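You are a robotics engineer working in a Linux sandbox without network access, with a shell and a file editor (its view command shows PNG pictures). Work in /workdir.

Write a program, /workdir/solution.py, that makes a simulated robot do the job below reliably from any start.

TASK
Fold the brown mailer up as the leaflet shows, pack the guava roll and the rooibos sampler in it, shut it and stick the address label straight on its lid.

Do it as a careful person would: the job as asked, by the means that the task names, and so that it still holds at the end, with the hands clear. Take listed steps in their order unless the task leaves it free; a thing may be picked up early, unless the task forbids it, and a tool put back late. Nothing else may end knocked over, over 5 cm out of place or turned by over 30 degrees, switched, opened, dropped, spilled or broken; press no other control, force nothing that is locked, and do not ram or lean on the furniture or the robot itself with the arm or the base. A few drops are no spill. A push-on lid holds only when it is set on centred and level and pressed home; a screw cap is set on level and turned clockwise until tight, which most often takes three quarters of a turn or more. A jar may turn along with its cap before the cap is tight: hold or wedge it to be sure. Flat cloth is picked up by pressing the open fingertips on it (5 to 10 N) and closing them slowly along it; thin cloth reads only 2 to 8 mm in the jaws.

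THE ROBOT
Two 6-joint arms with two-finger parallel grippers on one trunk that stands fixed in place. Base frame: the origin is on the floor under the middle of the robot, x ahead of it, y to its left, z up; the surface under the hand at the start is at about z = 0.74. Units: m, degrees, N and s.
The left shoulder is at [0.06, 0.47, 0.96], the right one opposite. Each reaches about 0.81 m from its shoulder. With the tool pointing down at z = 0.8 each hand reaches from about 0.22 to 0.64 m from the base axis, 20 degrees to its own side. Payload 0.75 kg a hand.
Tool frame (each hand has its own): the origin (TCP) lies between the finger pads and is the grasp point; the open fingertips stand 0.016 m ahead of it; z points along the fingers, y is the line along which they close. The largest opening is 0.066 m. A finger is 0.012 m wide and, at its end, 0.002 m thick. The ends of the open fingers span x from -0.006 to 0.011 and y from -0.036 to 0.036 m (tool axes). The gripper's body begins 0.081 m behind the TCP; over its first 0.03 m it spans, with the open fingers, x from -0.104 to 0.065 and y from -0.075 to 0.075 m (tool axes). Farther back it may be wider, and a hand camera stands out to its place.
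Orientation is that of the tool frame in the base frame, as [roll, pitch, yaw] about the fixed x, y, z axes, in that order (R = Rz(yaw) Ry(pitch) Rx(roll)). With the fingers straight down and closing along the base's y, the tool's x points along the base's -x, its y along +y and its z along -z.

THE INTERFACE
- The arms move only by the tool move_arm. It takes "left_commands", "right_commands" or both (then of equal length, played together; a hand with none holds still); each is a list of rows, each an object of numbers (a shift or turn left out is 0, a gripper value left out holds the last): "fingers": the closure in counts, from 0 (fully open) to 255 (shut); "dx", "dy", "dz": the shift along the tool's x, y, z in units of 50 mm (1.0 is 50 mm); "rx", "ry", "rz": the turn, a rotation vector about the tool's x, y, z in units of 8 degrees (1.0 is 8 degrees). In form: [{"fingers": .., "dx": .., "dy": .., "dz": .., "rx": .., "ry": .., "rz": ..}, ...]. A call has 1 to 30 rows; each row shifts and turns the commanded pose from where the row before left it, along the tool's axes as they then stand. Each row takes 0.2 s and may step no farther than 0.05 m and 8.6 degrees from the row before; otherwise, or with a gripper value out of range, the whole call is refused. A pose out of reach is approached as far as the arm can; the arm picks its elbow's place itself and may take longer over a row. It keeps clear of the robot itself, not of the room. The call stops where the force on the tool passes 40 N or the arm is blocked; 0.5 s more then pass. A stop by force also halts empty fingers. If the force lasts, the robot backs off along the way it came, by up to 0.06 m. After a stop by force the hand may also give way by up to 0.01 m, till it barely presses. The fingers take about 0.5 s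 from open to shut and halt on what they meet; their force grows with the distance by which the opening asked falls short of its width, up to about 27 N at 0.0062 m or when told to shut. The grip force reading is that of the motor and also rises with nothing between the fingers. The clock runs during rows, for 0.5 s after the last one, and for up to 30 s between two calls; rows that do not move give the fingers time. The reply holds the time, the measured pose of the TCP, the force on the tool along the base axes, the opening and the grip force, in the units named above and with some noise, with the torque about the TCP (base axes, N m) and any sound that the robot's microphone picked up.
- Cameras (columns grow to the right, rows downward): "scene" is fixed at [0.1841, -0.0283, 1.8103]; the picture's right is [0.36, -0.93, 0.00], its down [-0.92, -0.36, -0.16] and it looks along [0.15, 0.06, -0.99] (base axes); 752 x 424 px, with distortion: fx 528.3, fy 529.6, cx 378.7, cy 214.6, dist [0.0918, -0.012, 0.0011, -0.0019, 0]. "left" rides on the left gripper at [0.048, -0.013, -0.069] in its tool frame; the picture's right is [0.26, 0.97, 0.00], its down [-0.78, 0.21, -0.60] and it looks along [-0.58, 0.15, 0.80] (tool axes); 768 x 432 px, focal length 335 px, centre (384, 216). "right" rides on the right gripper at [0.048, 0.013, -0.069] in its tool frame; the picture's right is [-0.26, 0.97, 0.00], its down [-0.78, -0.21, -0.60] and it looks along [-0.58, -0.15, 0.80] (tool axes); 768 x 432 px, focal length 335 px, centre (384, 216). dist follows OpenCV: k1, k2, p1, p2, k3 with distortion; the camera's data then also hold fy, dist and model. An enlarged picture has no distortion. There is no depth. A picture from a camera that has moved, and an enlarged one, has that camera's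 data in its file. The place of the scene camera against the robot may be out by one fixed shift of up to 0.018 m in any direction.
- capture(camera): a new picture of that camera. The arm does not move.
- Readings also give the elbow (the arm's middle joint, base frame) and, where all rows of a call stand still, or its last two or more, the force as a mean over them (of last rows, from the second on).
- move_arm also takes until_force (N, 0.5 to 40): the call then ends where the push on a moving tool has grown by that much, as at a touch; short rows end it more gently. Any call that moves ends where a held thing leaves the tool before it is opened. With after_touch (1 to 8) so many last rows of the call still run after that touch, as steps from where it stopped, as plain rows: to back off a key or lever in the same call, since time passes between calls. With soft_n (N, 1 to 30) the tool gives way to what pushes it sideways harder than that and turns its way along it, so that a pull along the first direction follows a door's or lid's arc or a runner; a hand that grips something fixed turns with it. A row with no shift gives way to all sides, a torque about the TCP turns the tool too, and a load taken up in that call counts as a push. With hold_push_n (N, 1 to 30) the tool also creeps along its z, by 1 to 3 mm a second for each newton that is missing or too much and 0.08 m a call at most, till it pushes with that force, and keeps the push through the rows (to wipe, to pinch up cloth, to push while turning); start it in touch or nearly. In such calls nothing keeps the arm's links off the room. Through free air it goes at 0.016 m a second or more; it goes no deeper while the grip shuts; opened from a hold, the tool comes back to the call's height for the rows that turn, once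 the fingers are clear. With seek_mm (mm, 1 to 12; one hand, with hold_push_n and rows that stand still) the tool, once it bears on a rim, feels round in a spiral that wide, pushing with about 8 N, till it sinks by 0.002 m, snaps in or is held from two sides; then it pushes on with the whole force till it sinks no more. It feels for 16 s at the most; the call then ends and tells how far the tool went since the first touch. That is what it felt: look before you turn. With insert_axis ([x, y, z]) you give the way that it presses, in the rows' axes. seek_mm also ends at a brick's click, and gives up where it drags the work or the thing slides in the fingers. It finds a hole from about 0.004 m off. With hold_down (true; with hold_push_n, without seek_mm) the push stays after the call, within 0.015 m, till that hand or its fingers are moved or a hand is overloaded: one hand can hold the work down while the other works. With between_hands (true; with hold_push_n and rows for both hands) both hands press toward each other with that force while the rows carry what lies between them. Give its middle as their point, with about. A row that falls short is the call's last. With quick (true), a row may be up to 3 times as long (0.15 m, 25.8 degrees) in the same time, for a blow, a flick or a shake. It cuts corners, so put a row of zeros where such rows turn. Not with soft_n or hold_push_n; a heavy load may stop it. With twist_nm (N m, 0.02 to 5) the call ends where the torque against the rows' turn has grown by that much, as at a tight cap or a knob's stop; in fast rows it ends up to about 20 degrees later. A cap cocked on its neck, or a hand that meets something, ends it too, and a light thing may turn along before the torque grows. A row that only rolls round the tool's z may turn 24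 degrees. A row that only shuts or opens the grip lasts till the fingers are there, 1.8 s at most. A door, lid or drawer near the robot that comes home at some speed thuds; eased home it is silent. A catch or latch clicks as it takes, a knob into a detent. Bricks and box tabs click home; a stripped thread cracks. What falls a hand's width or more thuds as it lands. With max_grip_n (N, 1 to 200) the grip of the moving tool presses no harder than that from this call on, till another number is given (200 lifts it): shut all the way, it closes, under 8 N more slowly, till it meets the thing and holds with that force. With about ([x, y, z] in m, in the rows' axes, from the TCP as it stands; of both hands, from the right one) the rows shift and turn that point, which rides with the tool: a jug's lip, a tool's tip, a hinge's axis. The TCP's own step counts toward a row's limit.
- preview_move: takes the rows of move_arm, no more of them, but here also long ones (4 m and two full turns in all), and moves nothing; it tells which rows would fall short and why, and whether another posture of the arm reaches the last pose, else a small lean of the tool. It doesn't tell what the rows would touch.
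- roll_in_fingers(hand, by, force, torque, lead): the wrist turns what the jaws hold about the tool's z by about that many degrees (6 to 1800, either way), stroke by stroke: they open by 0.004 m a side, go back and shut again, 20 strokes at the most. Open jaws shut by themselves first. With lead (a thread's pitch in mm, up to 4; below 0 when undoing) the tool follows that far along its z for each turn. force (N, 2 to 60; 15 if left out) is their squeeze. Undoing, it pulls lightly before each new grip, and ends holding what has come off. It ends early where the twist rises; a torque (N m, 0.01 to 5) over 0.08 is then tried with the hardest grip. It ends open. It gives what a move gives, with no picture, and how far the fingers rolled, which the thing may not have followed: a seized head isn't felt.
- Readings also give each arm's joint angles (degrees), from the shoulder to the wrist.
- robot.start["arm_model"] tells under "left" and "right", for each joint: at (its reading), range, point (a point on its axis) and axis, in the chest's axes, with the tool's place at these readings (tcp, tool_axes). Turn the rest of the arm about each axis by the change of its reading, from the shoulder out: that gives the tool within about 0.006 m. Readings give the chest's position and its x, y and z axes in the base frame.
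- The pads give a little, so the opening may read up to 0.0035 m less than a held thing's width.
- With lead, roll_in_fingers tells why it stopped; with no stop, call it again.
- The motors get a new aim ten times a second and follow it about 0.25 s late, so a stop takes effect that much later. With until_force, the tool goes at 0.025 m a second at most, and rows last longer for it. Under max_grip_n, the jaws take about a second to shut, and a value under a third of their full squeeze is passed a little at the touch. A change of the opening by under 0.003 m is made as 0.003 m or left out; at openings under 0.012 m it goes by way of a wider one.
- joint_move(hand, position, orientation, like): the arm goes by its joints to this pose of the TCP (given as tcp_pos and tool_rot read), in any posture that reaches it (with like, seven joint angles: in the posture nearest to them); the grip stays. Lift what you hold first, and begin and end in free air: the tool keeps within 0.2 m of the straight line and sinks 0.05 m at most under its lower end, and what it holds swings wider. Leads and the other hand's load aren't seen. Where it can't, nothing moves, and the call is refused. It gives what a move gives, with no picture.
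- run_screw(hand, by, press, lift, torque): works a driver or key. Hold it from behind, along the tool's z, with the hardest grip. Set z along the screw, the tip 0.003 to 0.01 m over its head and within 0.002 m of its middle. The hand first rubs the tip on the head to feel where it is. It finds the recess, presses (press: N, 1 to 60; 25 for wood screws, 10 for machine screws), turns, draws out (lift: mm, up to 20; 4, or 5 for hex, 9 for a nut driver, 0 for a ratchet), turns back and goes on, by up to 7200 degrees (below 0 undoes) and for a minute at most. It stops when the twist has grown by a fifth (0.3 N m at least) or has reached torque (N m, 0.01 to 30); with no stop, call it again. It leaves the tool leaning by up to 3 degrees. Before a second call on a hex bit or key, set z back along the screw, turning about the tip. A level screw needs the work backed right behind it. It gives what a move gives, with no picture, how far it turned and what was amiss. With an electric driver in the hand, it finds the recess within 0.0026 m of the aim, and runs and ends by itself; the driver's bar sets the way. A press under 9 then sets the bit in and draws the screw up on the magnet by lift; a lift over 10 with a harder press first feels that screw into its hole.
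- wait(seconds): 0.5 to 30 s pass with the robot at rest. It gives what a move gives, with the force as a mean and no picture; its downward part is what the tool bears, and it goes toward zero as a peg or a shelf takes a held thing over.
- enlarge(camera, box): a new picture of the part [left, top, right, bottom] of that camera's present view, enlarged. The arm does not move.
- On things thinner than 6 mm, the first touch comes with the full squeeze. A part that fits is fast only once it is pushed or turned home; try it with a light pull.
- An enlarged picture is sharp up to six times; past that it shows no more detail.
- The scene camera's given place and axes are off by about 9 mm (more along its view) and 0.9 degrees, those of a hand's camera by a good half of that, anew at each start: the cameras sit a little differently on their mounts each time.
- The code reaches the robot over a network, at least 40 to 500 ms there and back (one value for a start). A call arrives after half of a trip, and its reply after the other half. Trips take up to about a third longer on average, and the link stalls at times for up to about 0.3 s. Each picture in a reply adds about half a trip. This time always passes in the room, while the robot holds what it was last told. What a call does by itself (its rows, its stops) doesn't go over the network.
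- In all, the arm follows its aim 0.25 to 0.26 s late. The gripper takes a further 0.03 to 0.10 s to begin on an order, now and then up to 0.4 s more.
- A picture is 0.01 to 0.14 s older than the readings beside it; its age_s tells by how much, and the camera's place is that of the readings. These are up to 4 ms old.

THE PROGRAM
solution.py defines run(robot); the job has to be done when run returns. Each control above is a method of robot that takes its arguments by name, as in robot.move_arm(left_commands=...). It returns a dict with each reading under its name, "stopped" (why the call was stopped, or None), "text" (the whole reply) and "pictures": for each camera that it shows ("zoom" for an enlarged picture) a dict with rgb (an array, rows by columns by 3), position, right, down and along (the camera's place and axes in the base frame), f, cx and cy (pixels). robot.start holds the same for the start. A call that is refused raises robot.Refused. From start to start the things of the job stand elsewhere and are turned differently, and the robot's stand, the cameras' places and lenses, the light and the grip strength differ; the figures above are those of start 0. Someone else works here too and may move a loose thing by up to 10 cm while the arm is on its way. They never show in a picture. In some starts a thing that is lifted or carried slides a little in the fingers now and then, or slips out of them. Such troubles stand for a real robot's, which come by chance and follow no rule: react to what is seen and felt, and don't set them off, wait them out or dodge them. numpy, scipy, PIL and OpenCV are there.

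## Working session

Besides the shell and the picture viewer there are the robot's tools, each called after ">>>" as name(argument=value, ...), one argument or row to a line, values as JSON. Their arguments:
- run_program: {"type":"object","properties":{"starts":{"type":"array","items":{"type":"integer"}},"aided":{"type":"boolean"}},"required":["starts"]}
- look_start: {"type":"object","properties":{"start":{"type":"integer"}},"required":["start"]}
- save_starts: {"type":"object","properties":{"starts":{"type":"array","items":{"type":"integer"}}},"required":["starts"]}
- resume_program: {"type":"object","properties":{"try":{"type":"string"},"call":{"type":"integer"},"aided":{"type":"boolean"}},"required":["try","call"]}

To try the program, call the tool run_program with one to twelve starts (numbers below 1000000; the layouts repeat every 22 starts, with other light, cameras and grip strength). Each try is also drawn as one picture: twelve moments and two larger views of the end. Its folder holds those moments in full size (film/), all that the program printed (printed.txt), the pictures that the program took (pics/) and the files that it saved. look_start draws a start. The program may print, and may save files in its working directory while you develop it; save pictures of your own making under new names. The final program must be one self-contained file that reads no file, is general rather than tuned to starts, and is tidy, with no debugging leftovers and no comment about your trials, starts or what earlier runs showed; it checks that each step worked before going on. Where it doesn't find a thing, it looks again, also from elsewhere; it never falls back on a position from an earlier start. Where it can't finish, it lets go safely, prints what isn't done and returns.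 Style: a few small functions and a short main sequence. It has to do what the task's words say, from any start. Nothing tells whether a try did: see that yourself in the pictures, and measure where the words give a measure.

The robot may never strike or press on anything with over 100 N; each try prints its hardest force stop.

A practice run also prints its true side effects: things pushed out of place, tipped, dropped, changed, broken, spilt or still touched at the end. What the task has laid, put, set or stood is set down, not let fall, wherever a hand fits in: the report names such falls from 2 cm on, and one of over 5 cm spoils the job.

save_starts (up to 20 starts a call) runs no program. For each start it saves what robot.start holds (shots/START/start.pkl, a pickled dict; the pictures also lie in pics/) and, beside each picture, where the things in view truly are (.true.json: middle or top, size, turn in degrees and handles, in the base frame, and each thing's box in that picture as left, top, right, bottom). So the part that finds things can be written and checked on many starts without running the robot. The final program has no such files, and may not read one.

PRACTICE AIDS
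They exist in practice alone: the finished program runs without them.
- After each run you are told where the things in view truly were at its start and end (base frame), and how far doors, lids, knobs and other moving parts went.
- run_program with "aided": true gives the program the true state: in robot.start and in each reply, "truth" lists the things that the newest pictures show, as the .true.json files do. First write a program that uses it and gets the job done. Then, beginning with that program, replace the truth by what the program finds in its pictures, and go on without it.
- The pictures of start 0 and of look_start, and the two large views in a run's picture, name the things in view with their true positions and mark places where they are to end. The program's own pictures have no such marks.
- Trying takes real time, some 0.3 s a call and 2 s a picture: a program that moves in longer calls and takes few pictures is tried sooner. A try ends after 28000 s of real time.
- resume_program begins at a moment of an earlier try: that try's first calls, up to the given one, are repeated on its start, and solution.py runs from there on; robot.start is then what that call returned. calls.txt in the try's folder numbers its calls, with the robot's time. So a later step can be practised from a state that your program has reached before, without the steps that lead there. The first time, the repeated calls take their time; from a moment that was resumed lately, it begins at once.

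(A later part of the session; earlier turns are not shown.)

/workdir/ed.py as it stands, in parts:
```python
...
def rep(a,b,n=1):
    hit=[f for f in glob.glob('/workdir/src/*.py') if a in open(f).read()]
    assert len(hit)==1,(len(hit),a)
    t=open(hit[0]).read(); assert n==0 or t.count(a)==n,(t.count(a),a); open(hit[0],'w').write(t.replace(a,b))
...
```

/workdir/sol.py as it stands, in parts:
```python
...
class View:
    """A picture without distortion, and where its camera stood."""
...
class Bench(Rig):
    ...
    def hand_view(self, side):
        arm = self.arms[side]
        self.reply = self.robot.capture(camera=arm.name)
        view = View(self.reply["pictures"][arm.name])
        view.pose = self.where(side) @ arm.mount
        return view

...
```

```bash
cd /workdir && cat src/g_folding.py src/h_packing.py
```

```text
# ---------------------------------------------------------------- folding the tray
# For each stage: the mailer's x, the y within the arms' reach, and the room (u, u, v, v) that it and the hands need.

FLAT_STAGE = (320, -60, 70, [(-220, 235, -60, 60), (-145, 145, -118, 118), (-200, 135, 160, 210)])
SIDE_STAGE = {LEFT: (422, -60, 70, [(-250, 222, -60, 80), (-145, 145, -118, 60)]),
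              RIGHT: (395, -40, 110, [(-100, 275, -80, 100)])}
PACKING_STAGE = (395, -35, 70, [(-140, 215, -60, 130), (-185, 255, 20, 90)])
FRONT_WALL, BACK_WALL, LEFT_WING = ("wall", FRONT), ("wall", BACK), ("wing", LEFT)


def arc(crease, out, angle, radius, under=0):
    """The point on, or so far under, a panel that lay flat along `out` and is raised by the angle."""
    return vec(*crease) + (out * cos(angle) + Z * sin(angle)) * radius + (out * sin(angle) - Z * cos(angle)) * under


def square_up(b):
    """Drags the flat blank square to the robot, with a fingertip of each hand on it."""
    _, b.box = b.spot_blank()
    goal, skew = b.clear_place(*FLAT_STAGE), wrap(yaw_of(b.box) + 90)

    def on_blank(at, height):
        spots = {s: carry(at, (s * 116, 84 if s * skew < 10 else 15, height)) for s in SIDES}
        return {s: [(tip_at(spots[s], AHEAD[:3, :3] @ inward(s, 10, 16)), 0)] for s in SIDES}

    b.swing({s: way[0] for s, way in on_blank(b.box, 110).items()})
    b.move(on_blank(b.box, 12))
    b.move(on_blank(b.box, 4), stride=3)
    b.move(on_blank(b.box, 3), push=-6 * Z)
    track = [on_blank(between(b.box, goal, share), 3) for share in (0.25, 0.5, 0.75, 1)]
    b.move({s: [at[s][0] for at in track] for s in SIDES}, push=-6 * Z, stride=10)
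    lag = {s: (carry(b.arms[s].goal, TIP) - carry(b.where(s), TIP)) * (X + Y) for s in SIDES}
    b.move({s: [pose(lag[s]) @ b.arms[s].goal] for s in SIDES}, push=-6 * Z, stride=4)
    b.move({s: [pose(3 * Z) @ b.where(s), pose(90 * Z) @ b.where(s)] for s in SIDES})
    b.box = goal
    b.stand_by(*SIDES)
    _, b.box = b.spot_blank()
    if apart(b.box, goal) > 14:
        raise Trouble("the mailer did not come along")


def wing_grip(wall, lid, wing, slant, out=25):
    """The left hand pinching the left wing, with back wall and lid at these slopes and the wing at this angle."""
    along, face = vec(0, cos(lid), sin(lid)), vec(0, -sin(lid), cos(lid))
    outward = face * sin(wing) - X * cos(wing)
    point = arc((-82.3, 56.6, 1.5), Y, wall, 59) + 70 * along + out * outward
    return tip_at(point, tool_axes(-outward * cos(slant) - along * sin(slant), along))


def pinch_flat_wing(b):
    """Rubs the left wing's edge up with a finger pad, gets a finger under it and pinches it."""
    def at_edge(angle, radius, tilt, camera, raised=0):
        return tip_at(arc((-82.3, 185, 1.5 + raised), -X, angle, radius), stacked_jaws(3 + 3 * camera[1], tilt, camera), OPEN, -X)

    b.fly({RIGHT: (tip_at((35, 185, 110), level_jaws(150, 40)), 0)})
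    b.press(RIGHT, (35, 185, 4), level_jaws(150, 40), 13)
    b.angles.update({BACK_WALL: 0, "lid": 0})
    b.look()
    b.fly({LEFT: at_edge(0, 62, 18, -Y, 90)})
    b.go({LEFT: at_edge(0, 62, 18, -Y, 12)}, rest=1)
    b.settle(LEFT)
    b.go({LEFT: at_edge(0, 62, 18, -Y, -2.5)}, stride=4)
    b.go({LEFT: at_edge(0, 36, 18, -Y, -2.5)}, stride=6)
    b.go({LEFT: [at_edge(angle, 36 + angle / 10, 18, -Y) for angle in range(8, 51, 7)] + [at_edge(35, 68, 18, -Y)]})
    b.lift(LEFT, 60)
    b.fly({LEFT: at_edge(15, 68, 52, Y, 70)})
    b.go({LEFT: [at_edge(15, 68, 52, Y), at_edge(4, 62, 52, Y)]})
    b.go({LEFT: [at_edge(*place, 52, Y) for place in ((2, 42), (15, 40), (28, 36), (40, 26))]}, stride=6)
    b.go({LEFT: (wing_grip(0, 0, 45, -4), 0)}, stride=11, rest=2)
    b.expect_grip(LEFT, 1, 8, "the wing")
    b.lift(RIGHT, 50)


def crease_front_wall(b):
    """Holds the front wall down and tips the rest up by the wing, which leaves the wall's edge off the table."""
    def tipped(angle, wing, slant):
        return turned_about(vec(0, -56.6, 1.5), X * angle) @ wing_grip(0, 0, wing, slant)

    b.fly({RIGHT: (tip_at((-10, -72, 50), level_jaws(-90, 0)), 0)})
    b.press(RIGHT, (-10, -72, 3), level_jaws(-90, 0), 18)
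    b.go({LEFT: [tipped(*numbers) for numbers in ((8, 36, 0), (18, 20, 7), (30, 5, 10), (40, 0, 10), (50, 0, 10))]},
         stride=15)
    b.wait(4)
    b.go({LEFT: [tipped(35, 3, 10), tipped(22, 20, 8)]})
    b.lift(RIGHT, 50)
    b.go({LEFT: wing_grip(12, 12, 38, 3)})
    b.stand_by(RIGHT)
    b.angles.update({FRONT_WALL: 20, BACK_WALL: 10, "lid": 0, LEFT_WING: 38})
    b.look()


def raise_back_wall(b):
    """Folds the back wall far over by the wing, so that it springs back to about upright."""
    b.look(BACK_WALL)
    pinch_flat_wing(b)
    crease_front_wall(b)
    b.fly({RIGHT: (tip_at((200, 0, 100), level_jaws(0, 0)), OPEN)})
    b.press(RIGHT, (200, 0, 3), level_jaws(0, 0), 16, OPEN)
    fold = [(30, 27, 27, 10), (60, 56, 6, 14), (90, 86, -4, 14), (120, 116, -8, 14), (140, 134, -8, 14)]
    b.go({LEFT: [wing_grip(*numbers) for numbers in fold + [(152, 144, -8, 14)]]}, stride=15)
    b.wait(30)
    b.expect_grip(LEFT, 1, 8, "the wing")
    upright = wing_grip(86, 86, 6, 14)
    b.go({LEFT: [wing_grip(wall, wall - 4, -4, 14) for wall in (140, 120, 105)] + [upright]})
    b.lift(RIGHT, 110)
    b.stand_by(RIGHT)
    b.go({LEFT: pose(15 * Z) @ upright})
    b.box = b.clear_place(*SIDE_STAGE[LEFT])
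    b.go({LEFT: pose(15 * Z) @ upright}, stride=20)
    b.go({LEFT: upright}, stride=6, rest=2)
    b.angles.update({BACK_WALL: 84, LEFT_WING: 8})
    b.let_go(LEFT)
    b.look(BACK_WALL)
    if b.angles[BACK_WALL] < 65:
        raise Trouble("the back wall does not stand")


def raise_front_wall(b):
    """Gets a finger under the front wall and folds it far over."""
    def under(angle, radius, raised=0):
        return tip_at(arc((-52, -56.6, 1.5 + raised), -Y, angle, radius, 1.5), stacked_jaws(112, 33, X), OPEN, -Y)

    b.fly({LEFT: (tip_at((-160, 10, 70), level_jaws(0, 45)), 0)})
    b.press(LEFT, (-104, 18, 3), level_jaws(0, 45), 20)
    b.look()
    b.fly({RIGHT: under(10, 66, 70)})
    b.go({RIGHT: under(8, 66)})
    b.go({RIGHT: under(7, 50)}, stride=6)
    b.go({RIGHT: [under(angle, 47) for angle in (30, 60, 90, 120, 140, 158)]}, stride=8)
    b.wait(30)
    b.go({RIGHT: [under(125, 48), under(100, 52), under(75, 56), under(70, 90)]}, stride=12)
    b.angles[FRONT_WALL] = 85
    b.stand_by(RIGHT)
    b.let_go(LEFT)
    b.look(FRONT_WALL)
    if b.angles[FRONT_WALL] < 60:
        raise Trouble("the front wall does not stand")


def wall_grip(side, height=28):
    return tip_at((side * 90, -18, height), stacked_jaws(0, 0, Y))


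def grip_wall(b, side):
    b.fly({side: (wall_grip(side, 95), 40)})
    b.go({side: wall_grip(side)})
    b.jaws(side, 0)
    b.expect_grip(side, 4, 14, "the side wall")


def shift(b, stage):
    """Carries the mailer by its left wall to a clear place for this stage."""
    b.look()
    goal = b.clear_place(*stage)
    grip_wall(b, LEFT)
    b.go({LEFT: wall_grip(LEFT, 36)})
    b.box = goal
    b.go({LEFT: wall_grip(LEFT, 36)}, stride=20, swing=4)
    b.go({LEFT: wall_grip(LEFT)}, stride=4, rest=1)
    b.let_go(LEFT)
    b.look()
    if apart(b.box, goal) > 22:
        raise Trouble("the mailer did not come along")


def steady(b, side):
    """Holds the mailer down with one hand: by that side's wall once it stands, else by the floor."""
    if ("inner", side) in b.angles:
        grip_wall(b, side)
        b.go({side: wall_grip(side, 27)}, push=-8 * Z, rest=2)
    else:
        R = stacked_jaws(90 + 78 * side, 14, Y)
        b.fly({side: (tip_at((side * 85, -12, 90), R), 0)})
        b.press(side, (side * 60, -12, 3), R, 16)
    b.look()


EAR_SWEEP = {BACK: [(-20, -12, 48, 12), (20, -7, 50, 13), (55, 4, 52, 16), (90, 5, 52, 19), (125, 9, 52, 16),
                    (155, 14, 52, 12)],
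             FRONT: [(-20, 12, 44, 11), (20, 12, 44, 12), (55, 12, 46, 16), (90, 8, 46, 19), (125, 0, 46, 16),
                     (155, -12, 48, 12)]}


def fold_ears(b, side):
    """Sweeps both ears of one side far in, low down where their walls do not yield."""
    def behind(end, angle, azimuth, tilt, height):
        offset = spin(-Z * side * end * angle) @ vec(side * 44, end * 5, 0)
        return tip_at(vec(side * 90, end * 57.5, height) + offset, inward(side, azimuth, tilt))

    clear = tip_at((side * 165, 0, 80), inward(side, 5, 46))
    b.fly({side: (clear, 0)})
    for end in (BACK, FRONT):
        sweep = [behind(end, *numbers) for numbers in EAR_SWEEP[end]]
        b.go({side: [pose((side * 25, 0, 62)) @ sweep[0], sweep[0]]}, rest=1)
        b.settle(side)
        b.go({side: sweep[1:]}, stride=10)
        b.wait(8)
        b.go({side: [sweep[4], sweep[3], pose((side * 25, 0, 10)) @ sweep[3], clear]}, stride=15)
        b.angles["ear", side, end] = 92


def straighten_walls(b, side):
    """Pushes the back and front walls past upright, which makes up for what they have sunk."""
    R = inward(side, -15, 52)
    outside, behind, over = (tip_at((side * u, v, 124), R) for u, v in ((165, 105), (112, 105), (112, 48)))
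    b.go({side: [outside, behind]})
    b.go({side: over}, stride=10)
    b.go({side: [behind, outside]})
    R = inward(side, 8, 24)
    outside, before, over = (tip_at((side * u, v, w), R) for u, v, w in ((140, -85, 80), (78, -80, 48), (78, -55, 48)))
    b.go({side: [outside, before]})
    b.go({side: over}, stride=6)
    b.go({side: [before, outside]})


def on_side(side, outer, inner, radius, tilt, sunk=0, gap=OPEN, leading=False):
    """A fingertip under the inner side wall, with the outer wall raised and the inner one bent by these angles."""
    out = X * side
    top = arc(arc((side * 93.3, -8, 1.5 - sunk), out, outer, 59.1), out, outer + min(90, 0.7 * inner), 6.8)
    point = arc(top, out, outer + inner, radius, 1.5)
    if inner > 60:
        gap = min(gap, (96 - side * point[0]) / cos(tilt))
    return tip_at(point, stacked_jaws(90 + side * (90 - 0.6 * tilt), tilt, Y), gap, -out if leading else out), gap


def raise_side(b, side):
    """Rubs the side's edge up with a finger pad and folds the side upright."""
    b.fly({side: on_side(side, 35, 0, 90, 8)})
    for angle in (9, 4):
        b.go({side: on_side(side, angle, 0, 71, 8)}, rest=1)
        b.settle(side)
    b.go({side: on_side(side, -0.6, 0, 70, 8)}, stride=4)
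    b.go({side: on_side(side, -0.6, 0, 47, 8)}, stride=6)
    lift = [(10, 49, 8), (25, 51, 10), (45, 50, 12), (70, 47, 14), (94, 44, 14)]
    b.go({side: [on_side(side, angle, 0, radius, tilt) for angle, radius, tilt in lift]}, stride=10)
    b.wait(2)
    b.go({side: [on_side(side, 60, 0, 50, 14), on_side(side, 36, 0, 64, 14), on_side(side, 40, 0, 95, 14)]}, stride=15)
    b.look(("outer", side))


def roll_side(b, side):
    """Straddles the raised side, rolls its inner wall down over the ears and presses its tabs home."""
    def at(*numbers, **options):
        return on_side(side, *numbers, leading=True, **options)

    b.go({side: [moved(pose((side * 15, 0, height)), at(36, 0, 64, 14)) for height in (45, 0)]})
    b.go({side: [at(50, 0, 50, 15), at(70, 0, 46, 20), at(90, 0, 42, 25)]}, stride=10)
    roll = [(30, 25, 0), (60, 25, 2), (90, 20, 4), (115, 12, 8), (140, 5, 11), (160, 0, 13)]
    b.go({side: [at(90, inner, 42, tilt, sunk) for inner, tilt, sunk in roll]}, stride=8)
    b.go({side: at(90, 180, 42, 0, 13, gap=8)}, stride=3, rest=1)
    b.move({side: [pose(-5 * Z) @ b.where(side)]}, push=-26 * Z, rest=2)
    b.move({side: [b.where(side)]}, push=-4 * Z)
    b.move({side: [(b.where(side), gap) for gap in (12, 16, 30)]})
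    b.angles.update({("outer", side): 90, ("top", side): 84, ("inner", side): 96})
    b.let_go(side)


def fold_side(b, side):
    steady(b, -side)
    fold_ears(b, side)
    straighten_walls(b, side)
    for _ in range(3):
        if b.angles.get(("outer", side), 0) < 25:
            raise_side(b, side)
    if b.angles["outer", side] < 25:
        raise Trouble("the side does not come up")
    roll_side(b, side)
    b.let_go(-side)
    b.look(("outer", side))
    if b.angles["outer", side] < 78:
        raise Trouble("the side wall has not locked")
# ---------------------------------------------------------------- packing and shutting

GUAVA = Thing("guava roll", LEFT, [(green_looks, block(125, 40, 0, 17))], range(0, 180, 6))
ROOIBOS = Thing("rooibos sampler", LEFT, [(red_looks, block(95, 46, 0, 18))], range(0, 180, 6))


def shove_pack(b, thing, way):
    at, half = b.places[thing], thing.rim(np.eye(4)).max(0)[:2]
    radius = 1 / np.max(np.abs(unit(way) @ at[:3, :2]) / half)
    b.shove(LEFT, at[:3, 3] - unit(way) * (radius + 4) + 9 * Z, way, 28)
    return b.find(thing)


def pick_up(b, thing, width):
    """Takes a pack by its long sides, looking at it again on the way down."""
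    at = b.find(thing)
    if at[0, 3] < BODY_FRONT + 75:
        way = unit(X + at[:3, 1] * at[0, 1])
        at = shove_pack(b, thing, way / way[0] * (BODY_FRONT + 92 - at[0, 3]))
    camera_side = at[:3, 0] * np.sign(at[:3, 0] @ (b.arms[LEFT].shoulder - at[:3, 3]))

    def over(back, height):
        along = b.places[thing][:3, 0] * np.sign(b.places[thing][:3, 0] @ camera_side)
        return tip_at(b.places[thing][:3, 3] + back * along + height * Z, tool_axes(-Z, along))

    for back, height in ((50, 120), (10, 45)):
        b.swing({LEFT: over(back, height)})
        at = b.places[thing]
        if not b.spot(thing, at, (30, 30)):
            raise Trouble(f"the {thing.name} has been moved")
    b.move({LEFT: [over(0, 25)]}, rest=1)
    b.settle(LEFT)
    b.move({LEFT: [over(0, 6)]}, stride=6)
    b.jaws(LEFT, 0, max_grip_n=6)
    b.expect_grip(LEFT, width - 7, width + 5, f"the {thing.name}")


def pack(b, thing, width, v, level, tilt):
    """Lays a pack in the tray at this level, with the hand leaning clear of the lid."""
    b.look()
    pick_up(b, thing, width)
    b.lift(LEFT, 90)
    down = turned_about(vec(0, v - width / 2, level), X * tilt) @ tip_at((0, v, level + 6), tool_axes(-Z, -X))
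    beside, above = (pose((u, front, 90 - level)) @ down for u, front in ((-130, -45), (0, -30)))
    b.move({LEFT: [tip_at(carry(b.box, (-250, -20, 96)), b.arms[LEFT].goal[:3, :3])]})
    b.fly({LEFT: beside})
    b.go({LEFT: above})
    b.go({LEFT: [pose((0, -14, 45)) @ down, pose((0, -3, 12)) @ down]}, stride=15, rest=1)
    b.settle(LEFT)
    b.go({LEFT: down}, stride=4)
    b.expect_grip(LEFT, width - 7, width + 5, f"the {thing.name}")
    b.jaws(LEFT, width + 9, max_grip_n=200)
    b.go({LEFT: [pose((0, -8, 25)) @ down, above, (between(above, beside, 0.35), OPEN)]}, stride=15)
    packed = b.spot(thing, b.box @ pose(level * Z), (30, 30))
    b.go({LEFT: beside})
    b.stand_by(LEFT)
    if not packed:
        raise Trouble(f"the {thing.name} is not in the mailer")


def lid_frame(lid):
    """The lid's crease, with z along the lid when it has come so far forward from upright."""
    return pose((0, 56.6, 60.5), spin(X * lid))


def at_lid(side, u, front, gap, yaw=0, lid=0):
    """A hand reaching in from the side, its front finger so far before the lid."""
    dip = np.interp(u, (45, 70, 150), (10, 30, 40))
    R = spin(Z * side * yaw) @ tool_axes(-side * X * cos(dip) - Z * sin(dip), Z)
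    return lid_frame(lid) @ tip_at((side * u, -front, 68), R, gap, -Y), gap


def at_wing(side, angle, gap, yaw=0, lid=0):
    return at_lid(side, 82.3 + 38 * cos(angle) + 2 * sin(angle), 38 * sin(angle) - 2 * cos(angle), gap, yaw, lid)


def fold_flap(b):
    """Holds the lid with the left hand and folds its flap far down with the right."""
    def behind(angle, azimuth):
        return tip_at(arc((50, 56.6, 170), Y, 90 + angle, 42, 4), inward(RIGHT, azimuth, 58))

    b.fly({LEFT: at_lid(LEFT, 165, 14, 34), RIGHT: (pose((30, 15, 40)) @ behind(-20, -15), 0)})
    b.go({LEFT: at_lid(LEFT, 66, 14, 28)}, stride=15)
    b.jaws(LEFT, 0)
    b.expect_grip(LEFT, 1, 12, "the lid")
    b.go({RIGHT: behind(-20, -15)})
    b.go({RIGHT: [behind(*numbers) for numbers in ((20, -15), (55, -8), (90, 0), (120, 10), (150, 20))]}, stride=10)
    b.wait(8)
    b.go({RIGHT: [behind(120, 10), behind(85, 0), pose((100, 0, 15)) @ behind(85, 0)]})
    b.angles["flap"] = 85


def pinch_wing_flat(b, side):
    sweep = [(20, 45, 15), (55, 50, 10), (90, 50, 5), (120, 38), (150, 23), (176, 0)]
    b.go({side: at_wing(side, -25, 40, 15)})
    b.go({side: [at_wing(side, *numbers) for numbers in sweep]}, stride=8, rest=1)
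    b.expect_grip(side, 4, 12, "the wing folded against the lid")


def fold_lid_edges(b):
    """Folds the flap and both wings, and creases the lid's hinge while the wings are held."""
    b.look()
    fold_flap(b)
    b.fly({RIGHT: at_lid(RIGHT, 160, -18, 40, 15)})
    pinch_wing_flat(b, RIGHT)
    b.jaws(LEFT, 28)
    b.go({LEFT: [at_lid(LEFT, 150, 14, 28), at_lid(LEFT, 150, -18, 40, 15)]})
    pinch_wing_flat(b, LEFT)
    b.go({s: [at_wing(s, 176, 0, lid=lid) for lid in (15, 30, 45, 58)] for s in SIDES}, swing=4)
    b.wait(14)
    b.go({s: at_wing(s, 176, 0, lid=34) for s in SIDES}, swing=4)
    ease = [(150, 26), (120, 41), (90, 50), (70, 50)]
    b.go({s: [at_wing(s, *numbers, lid=34) for numbers in ease] + [at_lid(s, 150, 38, 50, lid=34)] for s in SIDES},
         stride=10)
    b.angles.update({"lid": 30, ("wing", LEFT): 102, ("wing", RIGHT): 102})
    b.stand_by(*SIDES)


def shut_lid(b):
    """Straddles the fold between lid and flap, steers the flap in behind the front wall and presses the lid home."""
    def astride(lid, lean, gap):
        R = spin(X * (lid + lean - 90)) @ inward(RIGHT, 0, 35)
        return tip_at(carry(lid_frame(lid), (15, 1.5, 59.5)), R, gap, Y), gap

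    b.look()
    b.fly({RIGHT: moved(pose((100, 10, 30)), astride(22, 35, OPEN))})
    b.go({RIGHT: [moved(pose((0, 15, 25)), astride(22, 35, OPEN)), astride(22, 35, OPEN)]}, rest=1)
    b.settle(RIGHT)
    tuck = [(32, 30, OPEN), (45, 29, 62), (52, 36, 47), (60, 36, 47), (66, 36, 47), (72, 36, 47), (76, 14, OPEN),
            (84, 6, OPEN), (91, 0, OPEN)]
    for numbers in tuck:
        b.go({RIGHT: astride(*numbers)}, stride=5, swing=4)
    b.go({RIGHT: astride(91, 0, OPEN)}, push=-15 * Z, rest=2)
    b.angles["lid"] = 90
    b.lift(RIGHT, 50)
    b.stand_by(RIGHT)
    b.look("lid")
    if b.angles["lid"] + b.angles[BACK_WALL] < 172:
        raise Trouble("the lid does not stay shut")
```

```bash
cd /workdir && cat src/i_label.py src/z_main.py dev2.py ed.py build.py
```

```text
# ---------------------------------------------------------------- the label

LABEL = Thing("address label", RIGHT, [(white_looks, block(60, 82, 75, 75.2)),
                                       (dark_looks, placed(pose(42 * Y), block(120, 118, 0, 75)))], range(-48, 49, 6))


def label_grip(v, height, gap, pitch=72):
    """Fingers pitched down toward the label's front end, the nearer one's tip at v."""
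    return tip_at((0, v, height), spin(-X * pitch) @ tool_axes(Y, X), gap, -Y), gap


def peel_label(b):
    """Turns up the end of the label that overhangs its feeder, pinches it and peels the label off."""
    at = b.find(LABEL)
    lacking = BODY_FRONT + 45 - carry(at, -41 * Y)[0]
    if lacking > 8:
        b.shove(RIGHT, carry(at, (-46, -17, 58)), at[:3, 1] * min(lacking + 12, 48), 0)
        at = b.find(LABEL)
    b.fly({RIGHT: moved(pose(40 * X), label_grip(-45, 135, OPEN))}, at)
    if not b.spot(LABEL, at, (30, 30)):
        raise Trouble("the label has been moved")
    at = b.places[LABEL]
    b.go({RIGHT: [label_grip(-48, 95, 60), label_grip(-48, 75, 60)]}, at, stride=10, rest=1)
    b.settle(RIGHT)
    pinch = [(-48, 63, 60), (-38, 63, 60), (-33, 75, 50), (-29, 84, 30), (-28, 86, 0)]
    b.go({RIGHT: [label_grip(*numbers) for numbers in pinch]}, at, stride=3, rest=2)
    b.go({RIGHT: [label_grip(-18, 112, 0), label_grip(5, 160, 0)]}, at, stride=5)


def dab(b, places):
    """Presses the label onto the lid at these places along it."""
    R = inward(LEFT, -10, 35)
    for v in places:
        b.go({LEFT: tip_at((0, v, 70), R)}, stride=15)
        b.go({LEFT: tip_at((0, v, 60), R)}, stride=3, push=-5 * Z)
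        b.go({LEFT: tip_at((0, v, 70), R)})


def stick_label(b):
    b.look()
    peel_label(b)
    b.go({RIGHT: label_grip(-22, 135, 0, 26)}, rest=1)
    b.settle(RIGHT)
    b.go({RIGHT: [label_grip(v, height, 0, 26) for v, height in ((-17, 92), (-20, 78), (-22, 66))]}, stride=3)
    b.fly({LEFT: (tip_at((-40, 30, 120), inward(LEFT, -10, 35)), 0)})
    dab(b, (34, 23, 12))
    b.go({RIGHT: label_grip(-22, 66, 16, 26)}, rest=1)
    b.go({RIGHT: [label_grip(-45, 70, 16, 26), label_grip(-62, 85, 16, 26)]}, stride=3)
    b.lift(RIGHT, 70)
    b.stand_by(RIGHT)
    dab(b, (2, -8, -18, -27, -36))
    b.let_go(LEFT)
# ---------------------------------------------------------------- the job

def make_room(b):
    """Finds the loose things, and pushes a pack aside where it lies in the way of the folding."""
    b.find(LABEL)
    for thing in (GUAVA, ROOIBOS):
        rim = thing.rim(b.find(thing))
        free = [aside for aside in range(0, 300, 5)
                if all(clearance(rim + aside * Y, flat_pose(x, y, -90), room) > 3
                       for x, y, _, room in (FLAT_STAGE, SIDE_STAGE[LEFT]))]
        if free and free[0] > 0:
            shove_pack(b, thing, (free[0] + 15) * Y)


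STEPS = [
    ("find the mailer", Bench.survey, FIRST_SURVEY),
    ("find the other things and make room", make_room),
    ("lay the mailer square", square_up),
    ("measure the mailer", Bench.survey, SECOND_SURVEY),
    ("raise the back wall", raise_back_wall),
    ("raise the front wall", raise_front_wall),
    ("fold the left side", fold_side, LEFT),
    ("make room on the right", shift, SIDE_STAGE[RIGHT]),
    ("fold the right side", fold_side, RIGHT),
    ("set the tray between the hands", shift, PACKING_STAGE),
    ("pack the guava roll", pack, GUAVA, 40, 9, 3, 19),
    ("pack the rooibos sampler", pack, ROOIBOS, 46, 16, 20, 23),
    ("fold the flap and the wings", fold_lid_edges),
    ("shut the lid", shut_lid),
    ("stick the label on", stick_label),
]


def attempt(b, what, step, *details):
    """Tries a step up to four times, with the hands drawn clear after each failure."""
    for _ in range(4):
        try:
            step(b, *details)
            return True
        except (Trouble, b.robot.Refused) as trouble:
            print(f"Trying to {what}: {trouble}")
        for side in SIDES:
            with suppress(Trouble, b.robot.Refused):
                b.let_go(side)
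    return False


def run(robot):
    bench = Bench(robot)
    for done, step in enumerate(STEPS):
        if not attempt(bench, *step):
            print("Not done:", "; ".join(what for what, *_ in STEPS[done:]))
            return
    print("The mailer is folded, packed, shut and labelled.")
"""live harness for the integrated program: traces against truth (never used for control), checkpoints"""
import sys,pickle,os,traceback,time,types
sys.path.insert(0,'/workdir')
import build
TEXT=build.text(); open('sol.py','w').write(TEXT); sol=types.ModuleType('sol'); sys.modules['sol']=sol; exec(compile(TEXT,'sol.py','exec'),sol.__dict__)
from sol import *
np.set_printoptions(suppress=True,linewidth=200,precision=1)
SHORT={'right':'R','left':'L','front':'f','back':'b','outer':'o','inner':'i','wall':'W','ear':'E','top':'T','lid':'Lid','wing':'G','tuck':'Tuck','flap':''}
def nm(k): return k if isinstance(k,str) else k[0]+''.join(('L' if x<0 else 'R') if i==0 and k[0]!='wall' else ('f' if x<0 else 'b') for i,x in enumerate(k[1:]))
def I(v): return '('+','.join(f'{x:.0f}' for x in v)+')'
class Proxy:
    def __init__(s,robot): s._r=robot; s.n=0; s.start=robot.start; s.Refused=robot.Refused; s.truth={}; s.note(robot.start); s.extra=''
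    def note(s,r):
        s.seen=[t['name'] for t in r.get('truth',[])]
        for t in r.get('truth',[]): s.truth[t['name']]=dict(t,n=s.n)
    def __getattr__(s,k):
        f=getattr(s._r,k)
        def g(**kw):
            s.n+=1; r=f(**kw)
            if k!='preview_move': s.note(r)
            if k=='move_arm': s.extra+=''.join(' >>'+l[:90] for l in r['text'].split('\n') if not l.startswith(('time','left','right','chest','stopped')))+(f" STOP {r['stopped']}" if r['stopped'] else '')
            return r
        return g
def true_box(P):
    tr=P.truth; m=tr['brown mailer']; c=np.array(m['centre'][:2]); zs=[]
    for k,v in {' left outer wall':(-93.3,0),' right outer wall':(93.3,0),' front wall':(0,-56.6),' back wall':(0,56.6)}.items():
        t=tr.get('brown mailer'+k)
        if t and 'pivot' in t and t['n']>=P.n-3: zs.append(((np.array(t['pivot'][:2])-c)@[1,1j])*np.conj(complex(*v)))
    yaw=np.degrees(np.angle(sum(zs))) if zs else m['yaw']
    return flat_pose(*c*1000,yaw if abs(wrap(yaw-m['yaw']))<.8 else m['yaw'])
def site():
    fs=[f for f in traceback.extract_stack() if f.filename=='sol.py' and f.name not in('go','fly','move','swing','attempt','lift','play','jaws','wait')]
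    return '>'.join(f'{f.name[:9]}:{f.lineno}' for f in fs[-1:])
class Dev(Bench):
    def log(s,*a):
        with open('trace.txt','a') as f: print(s.robot.n,*a,file=f)
    def true_angles(s,age=0):
        o={}
        for k,t in s.robot.truth.items():
            if t['n']<s.robot.n-age or 'now' not in t or not k.startswith('brown'): continue
            w=k.split(); o[''.join(SHORT[x] for x in w[2:]).replace('LidG','G')]=round(t['now'])
        return o
    def say(s,sides):
        o=[]; B=inverse(s.box)
        for k in sides: o.append(f"{'LR'[k>0]}{I(carry(B@s.where(k),TIP))}e{I(carry(B@s.where(k),TIP)-carry(B@s.arms[k].goal,TIP))}F{I(B[:3,:3]@s.read(k,'wrist_force'))}g{s.opening(k):.1f}")
        if 'brown mailer' in s.robot.seen:
            m=s.robot.truth['brown mailer']; o.append('B'+I([*carry(B,np.array(m['centre'])*1000-TABLE),wrap(m['yaw']-yaw_of(s.box))])+(f"t{m['tilt']}" if m['tilt'] else ''))
        a={k:v for k,v in s.true_angles().items() if abs(v-s.last.get(k,0))>=3}; s.last.update(a)
        s.log(site(),*o,*[f'{k}={v}' for k,v in sorted(a.items())],s.robot.extra); s.robot.extra=''
    def play(s,rows,**k):
        try: Bench.play(s,rows,**k)
        finally: s.say(rows)
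    def wait(s,t): Bench.wait(s,t); s.say(())
    def keep(s,kind,views,**k):
        os.makedirs('looks',exist_ok=True)
        pickle.dump(dict(kind=kind,site=site(),views=[(cv2.imencode('.jpg',v.rgb[...,::-1].round().astype(np.uint8),[1,97,cv2.IMWRITE_JPEG_SAMPLING_FACTOR,cv2.IMWRITE_JPEG_SAMPLING_FACTOR_444])[1],v.pose,v.focal,v.centre) for v in views],truth=s.robot.truth,n=s.robot.n,hands={k:(s.where(k),s.opening(k)) for k in SIDES},**k),open(f'looks/{s.robot.n:04}.pkl','wb'))
    def hand_view(s,side): v=Bench.hand_view(s,side); s.recent=s.recent[-2:]+[v]; return v
    def scene_view(s,*a): v=Bench.scene_view(s,*a); s.recent=s.recent[-2:]+[v]; return v
    def look(s,*a,**k):
        before=s.box,dict(s.angles); t=time.process_time(); r=None
        try: r=Bench.look(s,*a,**k)
        finally:
            T=true_box(s.robot) if s.robot.truth else before[0]; s.keep('look',s.recent,before=before,after=(s.box,dict(s.angles)),args=a,true=T)
            s.log(site(),'LOOK',nudge_of(inverse(T)@s.box)[[0,1,5]],r and round(r,2),*[f'{nm(n)}={v:.0f}' for n,v in s.angles.items() if n[0] not in('ear','top')],'|',*[f'{k}={v}' for k,v in sorted(s.true_angles(3).items()) if abs(v)>2])
        return r
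    def spot(s,thing,around,span,*more):
        r=Bench.spot(s,thing,around,span,*more); t=s.robot.truth.get(thing.name); s.keep('spot',[s.recent[-1],*more],thing=thing.name,around=around,span=span,at=s.places.get(thing) if r else None)
        s.log(site(),'SPOT',thing.name[:5],r,*([I([*s.places[thing][:2,3],yaw_of(s.places[thing])])] if r else []),*(['true',I([*np.array(t['centre'])*1000-TABLE,t['yaw'],t['tilt']])] if t else [])); return r
    def calibrate(s,shots):
        try: Bench.calibrate(s,shots)
        finally: s.keep('cal',[v for _,v,_ in shots],q=[(k,q) for k,_,q in shots],box=s.box)
        s.log('CAL',*(nudge_of(inverse(true_box(s.robot))@s.box)[[0,1,5]].round(1) if s.robot.truth else []),*[a.joint_errors[0] for a in s.arms.values()],MIS[-1])
MIS=[]; _adjust=sol.adjust
def adjust_(*a): r=_adjust(*a); MIS.append(r[1]); return r
sol.adjust=adjust_
THINGS={t.name:t for t in(GUAVA,ROOIBOS,LABEL)}
def save(b,k):
    d={x:y for x,y in b.__dict__.items() if x not in('robot','reply','recent','scene')}; d['places']={t.name:p for t,p in b.places.items()}
    pickle.dump((d,b.robot.n,b.robot.truth,b.reply['left_tcp_pos'],(b.scene.pose,b.scene.focal,b.scene.centre)),open(f'ck{k}.pkl','wb'))
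def load(robot,path):
    d,n,tr,_,sc=pickle.load(open(path,'rb')); b=Dev.__new__(Dev); b.__dict__.update(d); b.robot=Proxy(robot); b.robot.n=n; b.robot.truth=tr; b.reply=robot.start; b.places={THINGS[k]:p for k,p in b.places.items()}
    b.scene=View.__new__(View); b.scene.pose,b.scene.focal,b.scene.centre=sc; b.scene.rgb=np.zeros((424,752,3)); return b
def runner(last=99,resume=None,only=None):
    def run(robot):
        if resume: b=load(robot,f'/workdir/runs/{resume[0]}/ck{resume[1]}.pkl')
        else: b=Dev(Proxy(robot)); b.last={}
        b.recent=[]; sol.print=lambda *a:(print(b.robot.n,*a),b.log('!!',*a))
        if only: return only(b)
        for k,step in enumerate(sol.STEPS):
            if k<(resume[1] if resume else 0): continue
            save(b,k); b.log(f'## {k} {step[0]} t={b.reply["time"]:.0f} box',I([*b.box[:2,3],yaw_of(b.box)]))
            if k>last: return
            if not attempt(b,*step): print('FAILED',k,step[0]); return
        print('DONE')
    return run
import glob
def rep(a,b,n=1):
    hit=[f for f in glob.glob('/workdir/src/*.py') if a in open(f).read()]
    assert len(hit)==1,(len(hit),a)
    t=open(hit[0]).read(); assert n==0 or t.count(a)==n,(t.count(a),a); open(hit[0],'w').write(t.replace(a,b))
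def redef(name,new):
    """replaces a top-level function or a method by new text"""
    import re
    for f in glob.glob('/workdir/src/*.py'):
        t=open(f).read(); m=re.search(r'^( *)def '+name+r'\(.*\n(?:(?:\1 +.*)?\n)*',t,re.M)
        if m:
            tail=m[0][len(m[0].rstrip('\n')):]; open(f,'w').write(t[:m.start()]+(new.strip('\n')+tail if new else '')+t[m.end():]); return
    raise KeyError(name)
import glob,sys
def text(): return '\n\n'.join(open(f).read().rstrip()+'\n' for f in sorted(glob.glob('/workdir/src/*.py')))
if __name__=='__main__':
    open(sys.argv[1] if len(sys.argv)>1 else '/workdir/sol.py','w').write(text())
```

```bash
cd /workdir && python - <<'E'
from ed import *
rep('''        self.reply = self.robot.capture(camera=arm.name)
        view = View(self.reply["pictures"][arm.name])
''','''        view = View(self.robot.capture(camera=arm.name)["pictures"][arm.name])
''')
E
cat solution.py; ls runs | tail -5; cat runs/058_start21/calls.txt | head
```

```text
import sys; sys.path.insert(0,'/workdir')
from dev2 import *
run=runner()
057_start5
057_start9
058_start12
058_start2
058_start21
1 4.1 s move_arm
2 4.2 s enlarge
3 8.5 s move_arm
4 8.6 s capture
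```

>>> run_program(
  starts=[21],
  aided=true,
)

```text
start 21: the program ran to its end; ended at 756 s after 317 calls; force stops 3, the hardest at 49 N; side effects: none; picture: runs/059_start21/film.png
truly, at the start (base frame, m): brown mailer middle [0.325, -0.013, 0.741], turned -91.0 degrees; guava roll middle [0.374, 0.287, 0.748], turned 177.0 degrees; brown mailer inside top [0.329, -0.013, 0.743], turned -91.0 degrees; rooibos sampler middle [0.407, 0.42, 0.749], turned 110.0 degrees; address label middle [0.282, -0.319, 0.815], turned -119.0 degrees; brown mailer right outer wall middle [0.322, -0.136, 0.741], turned to -0.0 degrees (shut 90.0, open 0.0); brown mailer back wall middle [0.411, -0.015, 0.741], turned to -0.0 degrees (shut 90.0, open 0.0); brown mailer right back ear middle [0.407, -0.13, 0.741], turned to 0.0 degrees (shut 90.0, open 0.0); brown mailer right wall top middle [0.322, -0.169, 0.741], turned to 0.0 degrees (shut 90.0, open 0.0); brown mailer front wall middle [0.239, -0.011, 0.741], turned to 0.0 degrees (shut 90.0, open 0.0); brown mailer right front ear middle [0.238, -0.126, 0.741], turned to -0.0 degrees (shut 90.0, open 0.0); brown mailer right inner wall middle [0.321, -0.201, 0.741], turned to 0.0 degrees (shut 90.0, open 0.0); brown mailer right lid wing middle [0.494, -0.12, 0.741], turned to 0.0 degrees (shut 90.0, open 0.0); brown mailer lid middle [0.496, -0.017, 0.741], turned to -0.0 degrees (shut 90.0, open 0.0); brown mailer left outer wall middle [0.328, 0.11, 0.741], turned to -0.0 degrees (shut 90.0, open 0.0); brown mailer left back ear middle [0.412, 0.1, 0.741], turned to 0.0 degrees (shut 90.0, open 0.0)
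truly, at the end (base frame, m): brown mailer middle [0.456, -0.168, 0.741], turned -90.0 degrees; guava roll middle [0.374, 0.287, 0.748], turned 177.0 degrees; brown mailer inside top [0.46, -0.168, 0.743], turned -90.0 degrees; rooibos sampler middle [0.407, 0.42, 0.749], turned 110.0 degrees; address label middle [0.288, -0.329, 0.815], turned -131.0 degrees; brown mailer right lid wing middle [0.53, -0.272, 0.855], turned to 0.0 degrees (shut 90.0, open 0.0); brown mailer right front ear middle [0.39, -0.283, 0.768], turned to -0.0 degrees (shut 90.0, open 0.0); label feeder middle [0.32, -0.357, 0.777], turned -131.0 degrees; brown mailer right inner wall middle [0.457, -0.356, 0.742], turned to 0.9 degrees (shut 90.0, open 0.0); brown mailer right wall top middle [0.456, -0.324, 0.742], turned to 0.8 degrees (shut 90.0, open 0.0); brown mailer right outer wall middle [0.456, -0.291, 0.742], turned to 0.0 degrees (shut 90.0, open 0.0); brown mailer right back ear middle [0.519, -0.283, 0.769], turned to -0.9 degrees (shut 90.0, open 0.0); brown mailer tuck flap middle [0.536, -0.168, 0.934], turned to 0.1 degrees (shut 90.0, open 0.0); brown mailer lid middle [0.53, -0.168, 0.854], turned to 8.0 degrees (shut 90.0, open 0.0); brown mailer left inner wall middle [0.455, -0.031, 0.805], turned to 69.2 degrees (shut 90.0, open 0.0); brown mailer left wall top middle [0.455, -0.022, 0.775], turned to 10.2 degrees (shut 90.0, open 0.0)
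truly, parts that move: brown mailer right outer wall turns from 90 (shut) to 0 (open) degrees: -0 at the start, -0 to 4 on the way, 0 at the end; brown mailer back wall turns from 90 (shut) to 0 (open) degrees: -0 at the start, -0 to 91.6 on the way, 77.3 at the end; brown mailer right back ear turns from 90 (shut) to 0 (open) degrees: 0 at the start, -5.1 to 0 on the way, -0.9 at the end; brown mailer right wall top turns from 90 (shut) to 0 (open) degrees: 0 at the start, -0.2 to 0.8 on the way, 0.8 at the end; brown mailer front wall turns from 90 (shut) to 0 (open) degrees: 0 at the start, 0 to 142.5 on the way, 70.2 at the end; brown mailer right front ear turns from 90 (shut) to 0 (open) degrees: -0 at the start, -12.8 to 1.3 on the way, -0 at the end; brown mailer right inner wall turns from 90 (shut) to 0 (open) degrees: 0 at the start, 0 to 0.9 on the way, 0.9 at the end; brown mailer right lid wing turns from 90 (shut) to 0 (open) degrees: 0 at the start, 0 to 0 on the way, 0 at the end
212 Trying to fold the left side: the side wall has not locked
243 Trying to fold the left side: stopped in row 2 (left hand): the force on the tool passed its limit at 40 N (the readings are from after the stop); the commanded pose is now the measured one
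277 Trying to fold the left side: stopped in row 2 (left hand): the force on the tool passed its limit at 49 N (the readings are from after the stop); the commanded pose is now the measured one
311 Trying to fold the left side: stopped in row 4 (left hand): the force on the tool passed its limit at 40 N (the readings are from after the stop) (hand on the other arm); the commanded pose is now the measured one
FAILED 6 fold the left side
```

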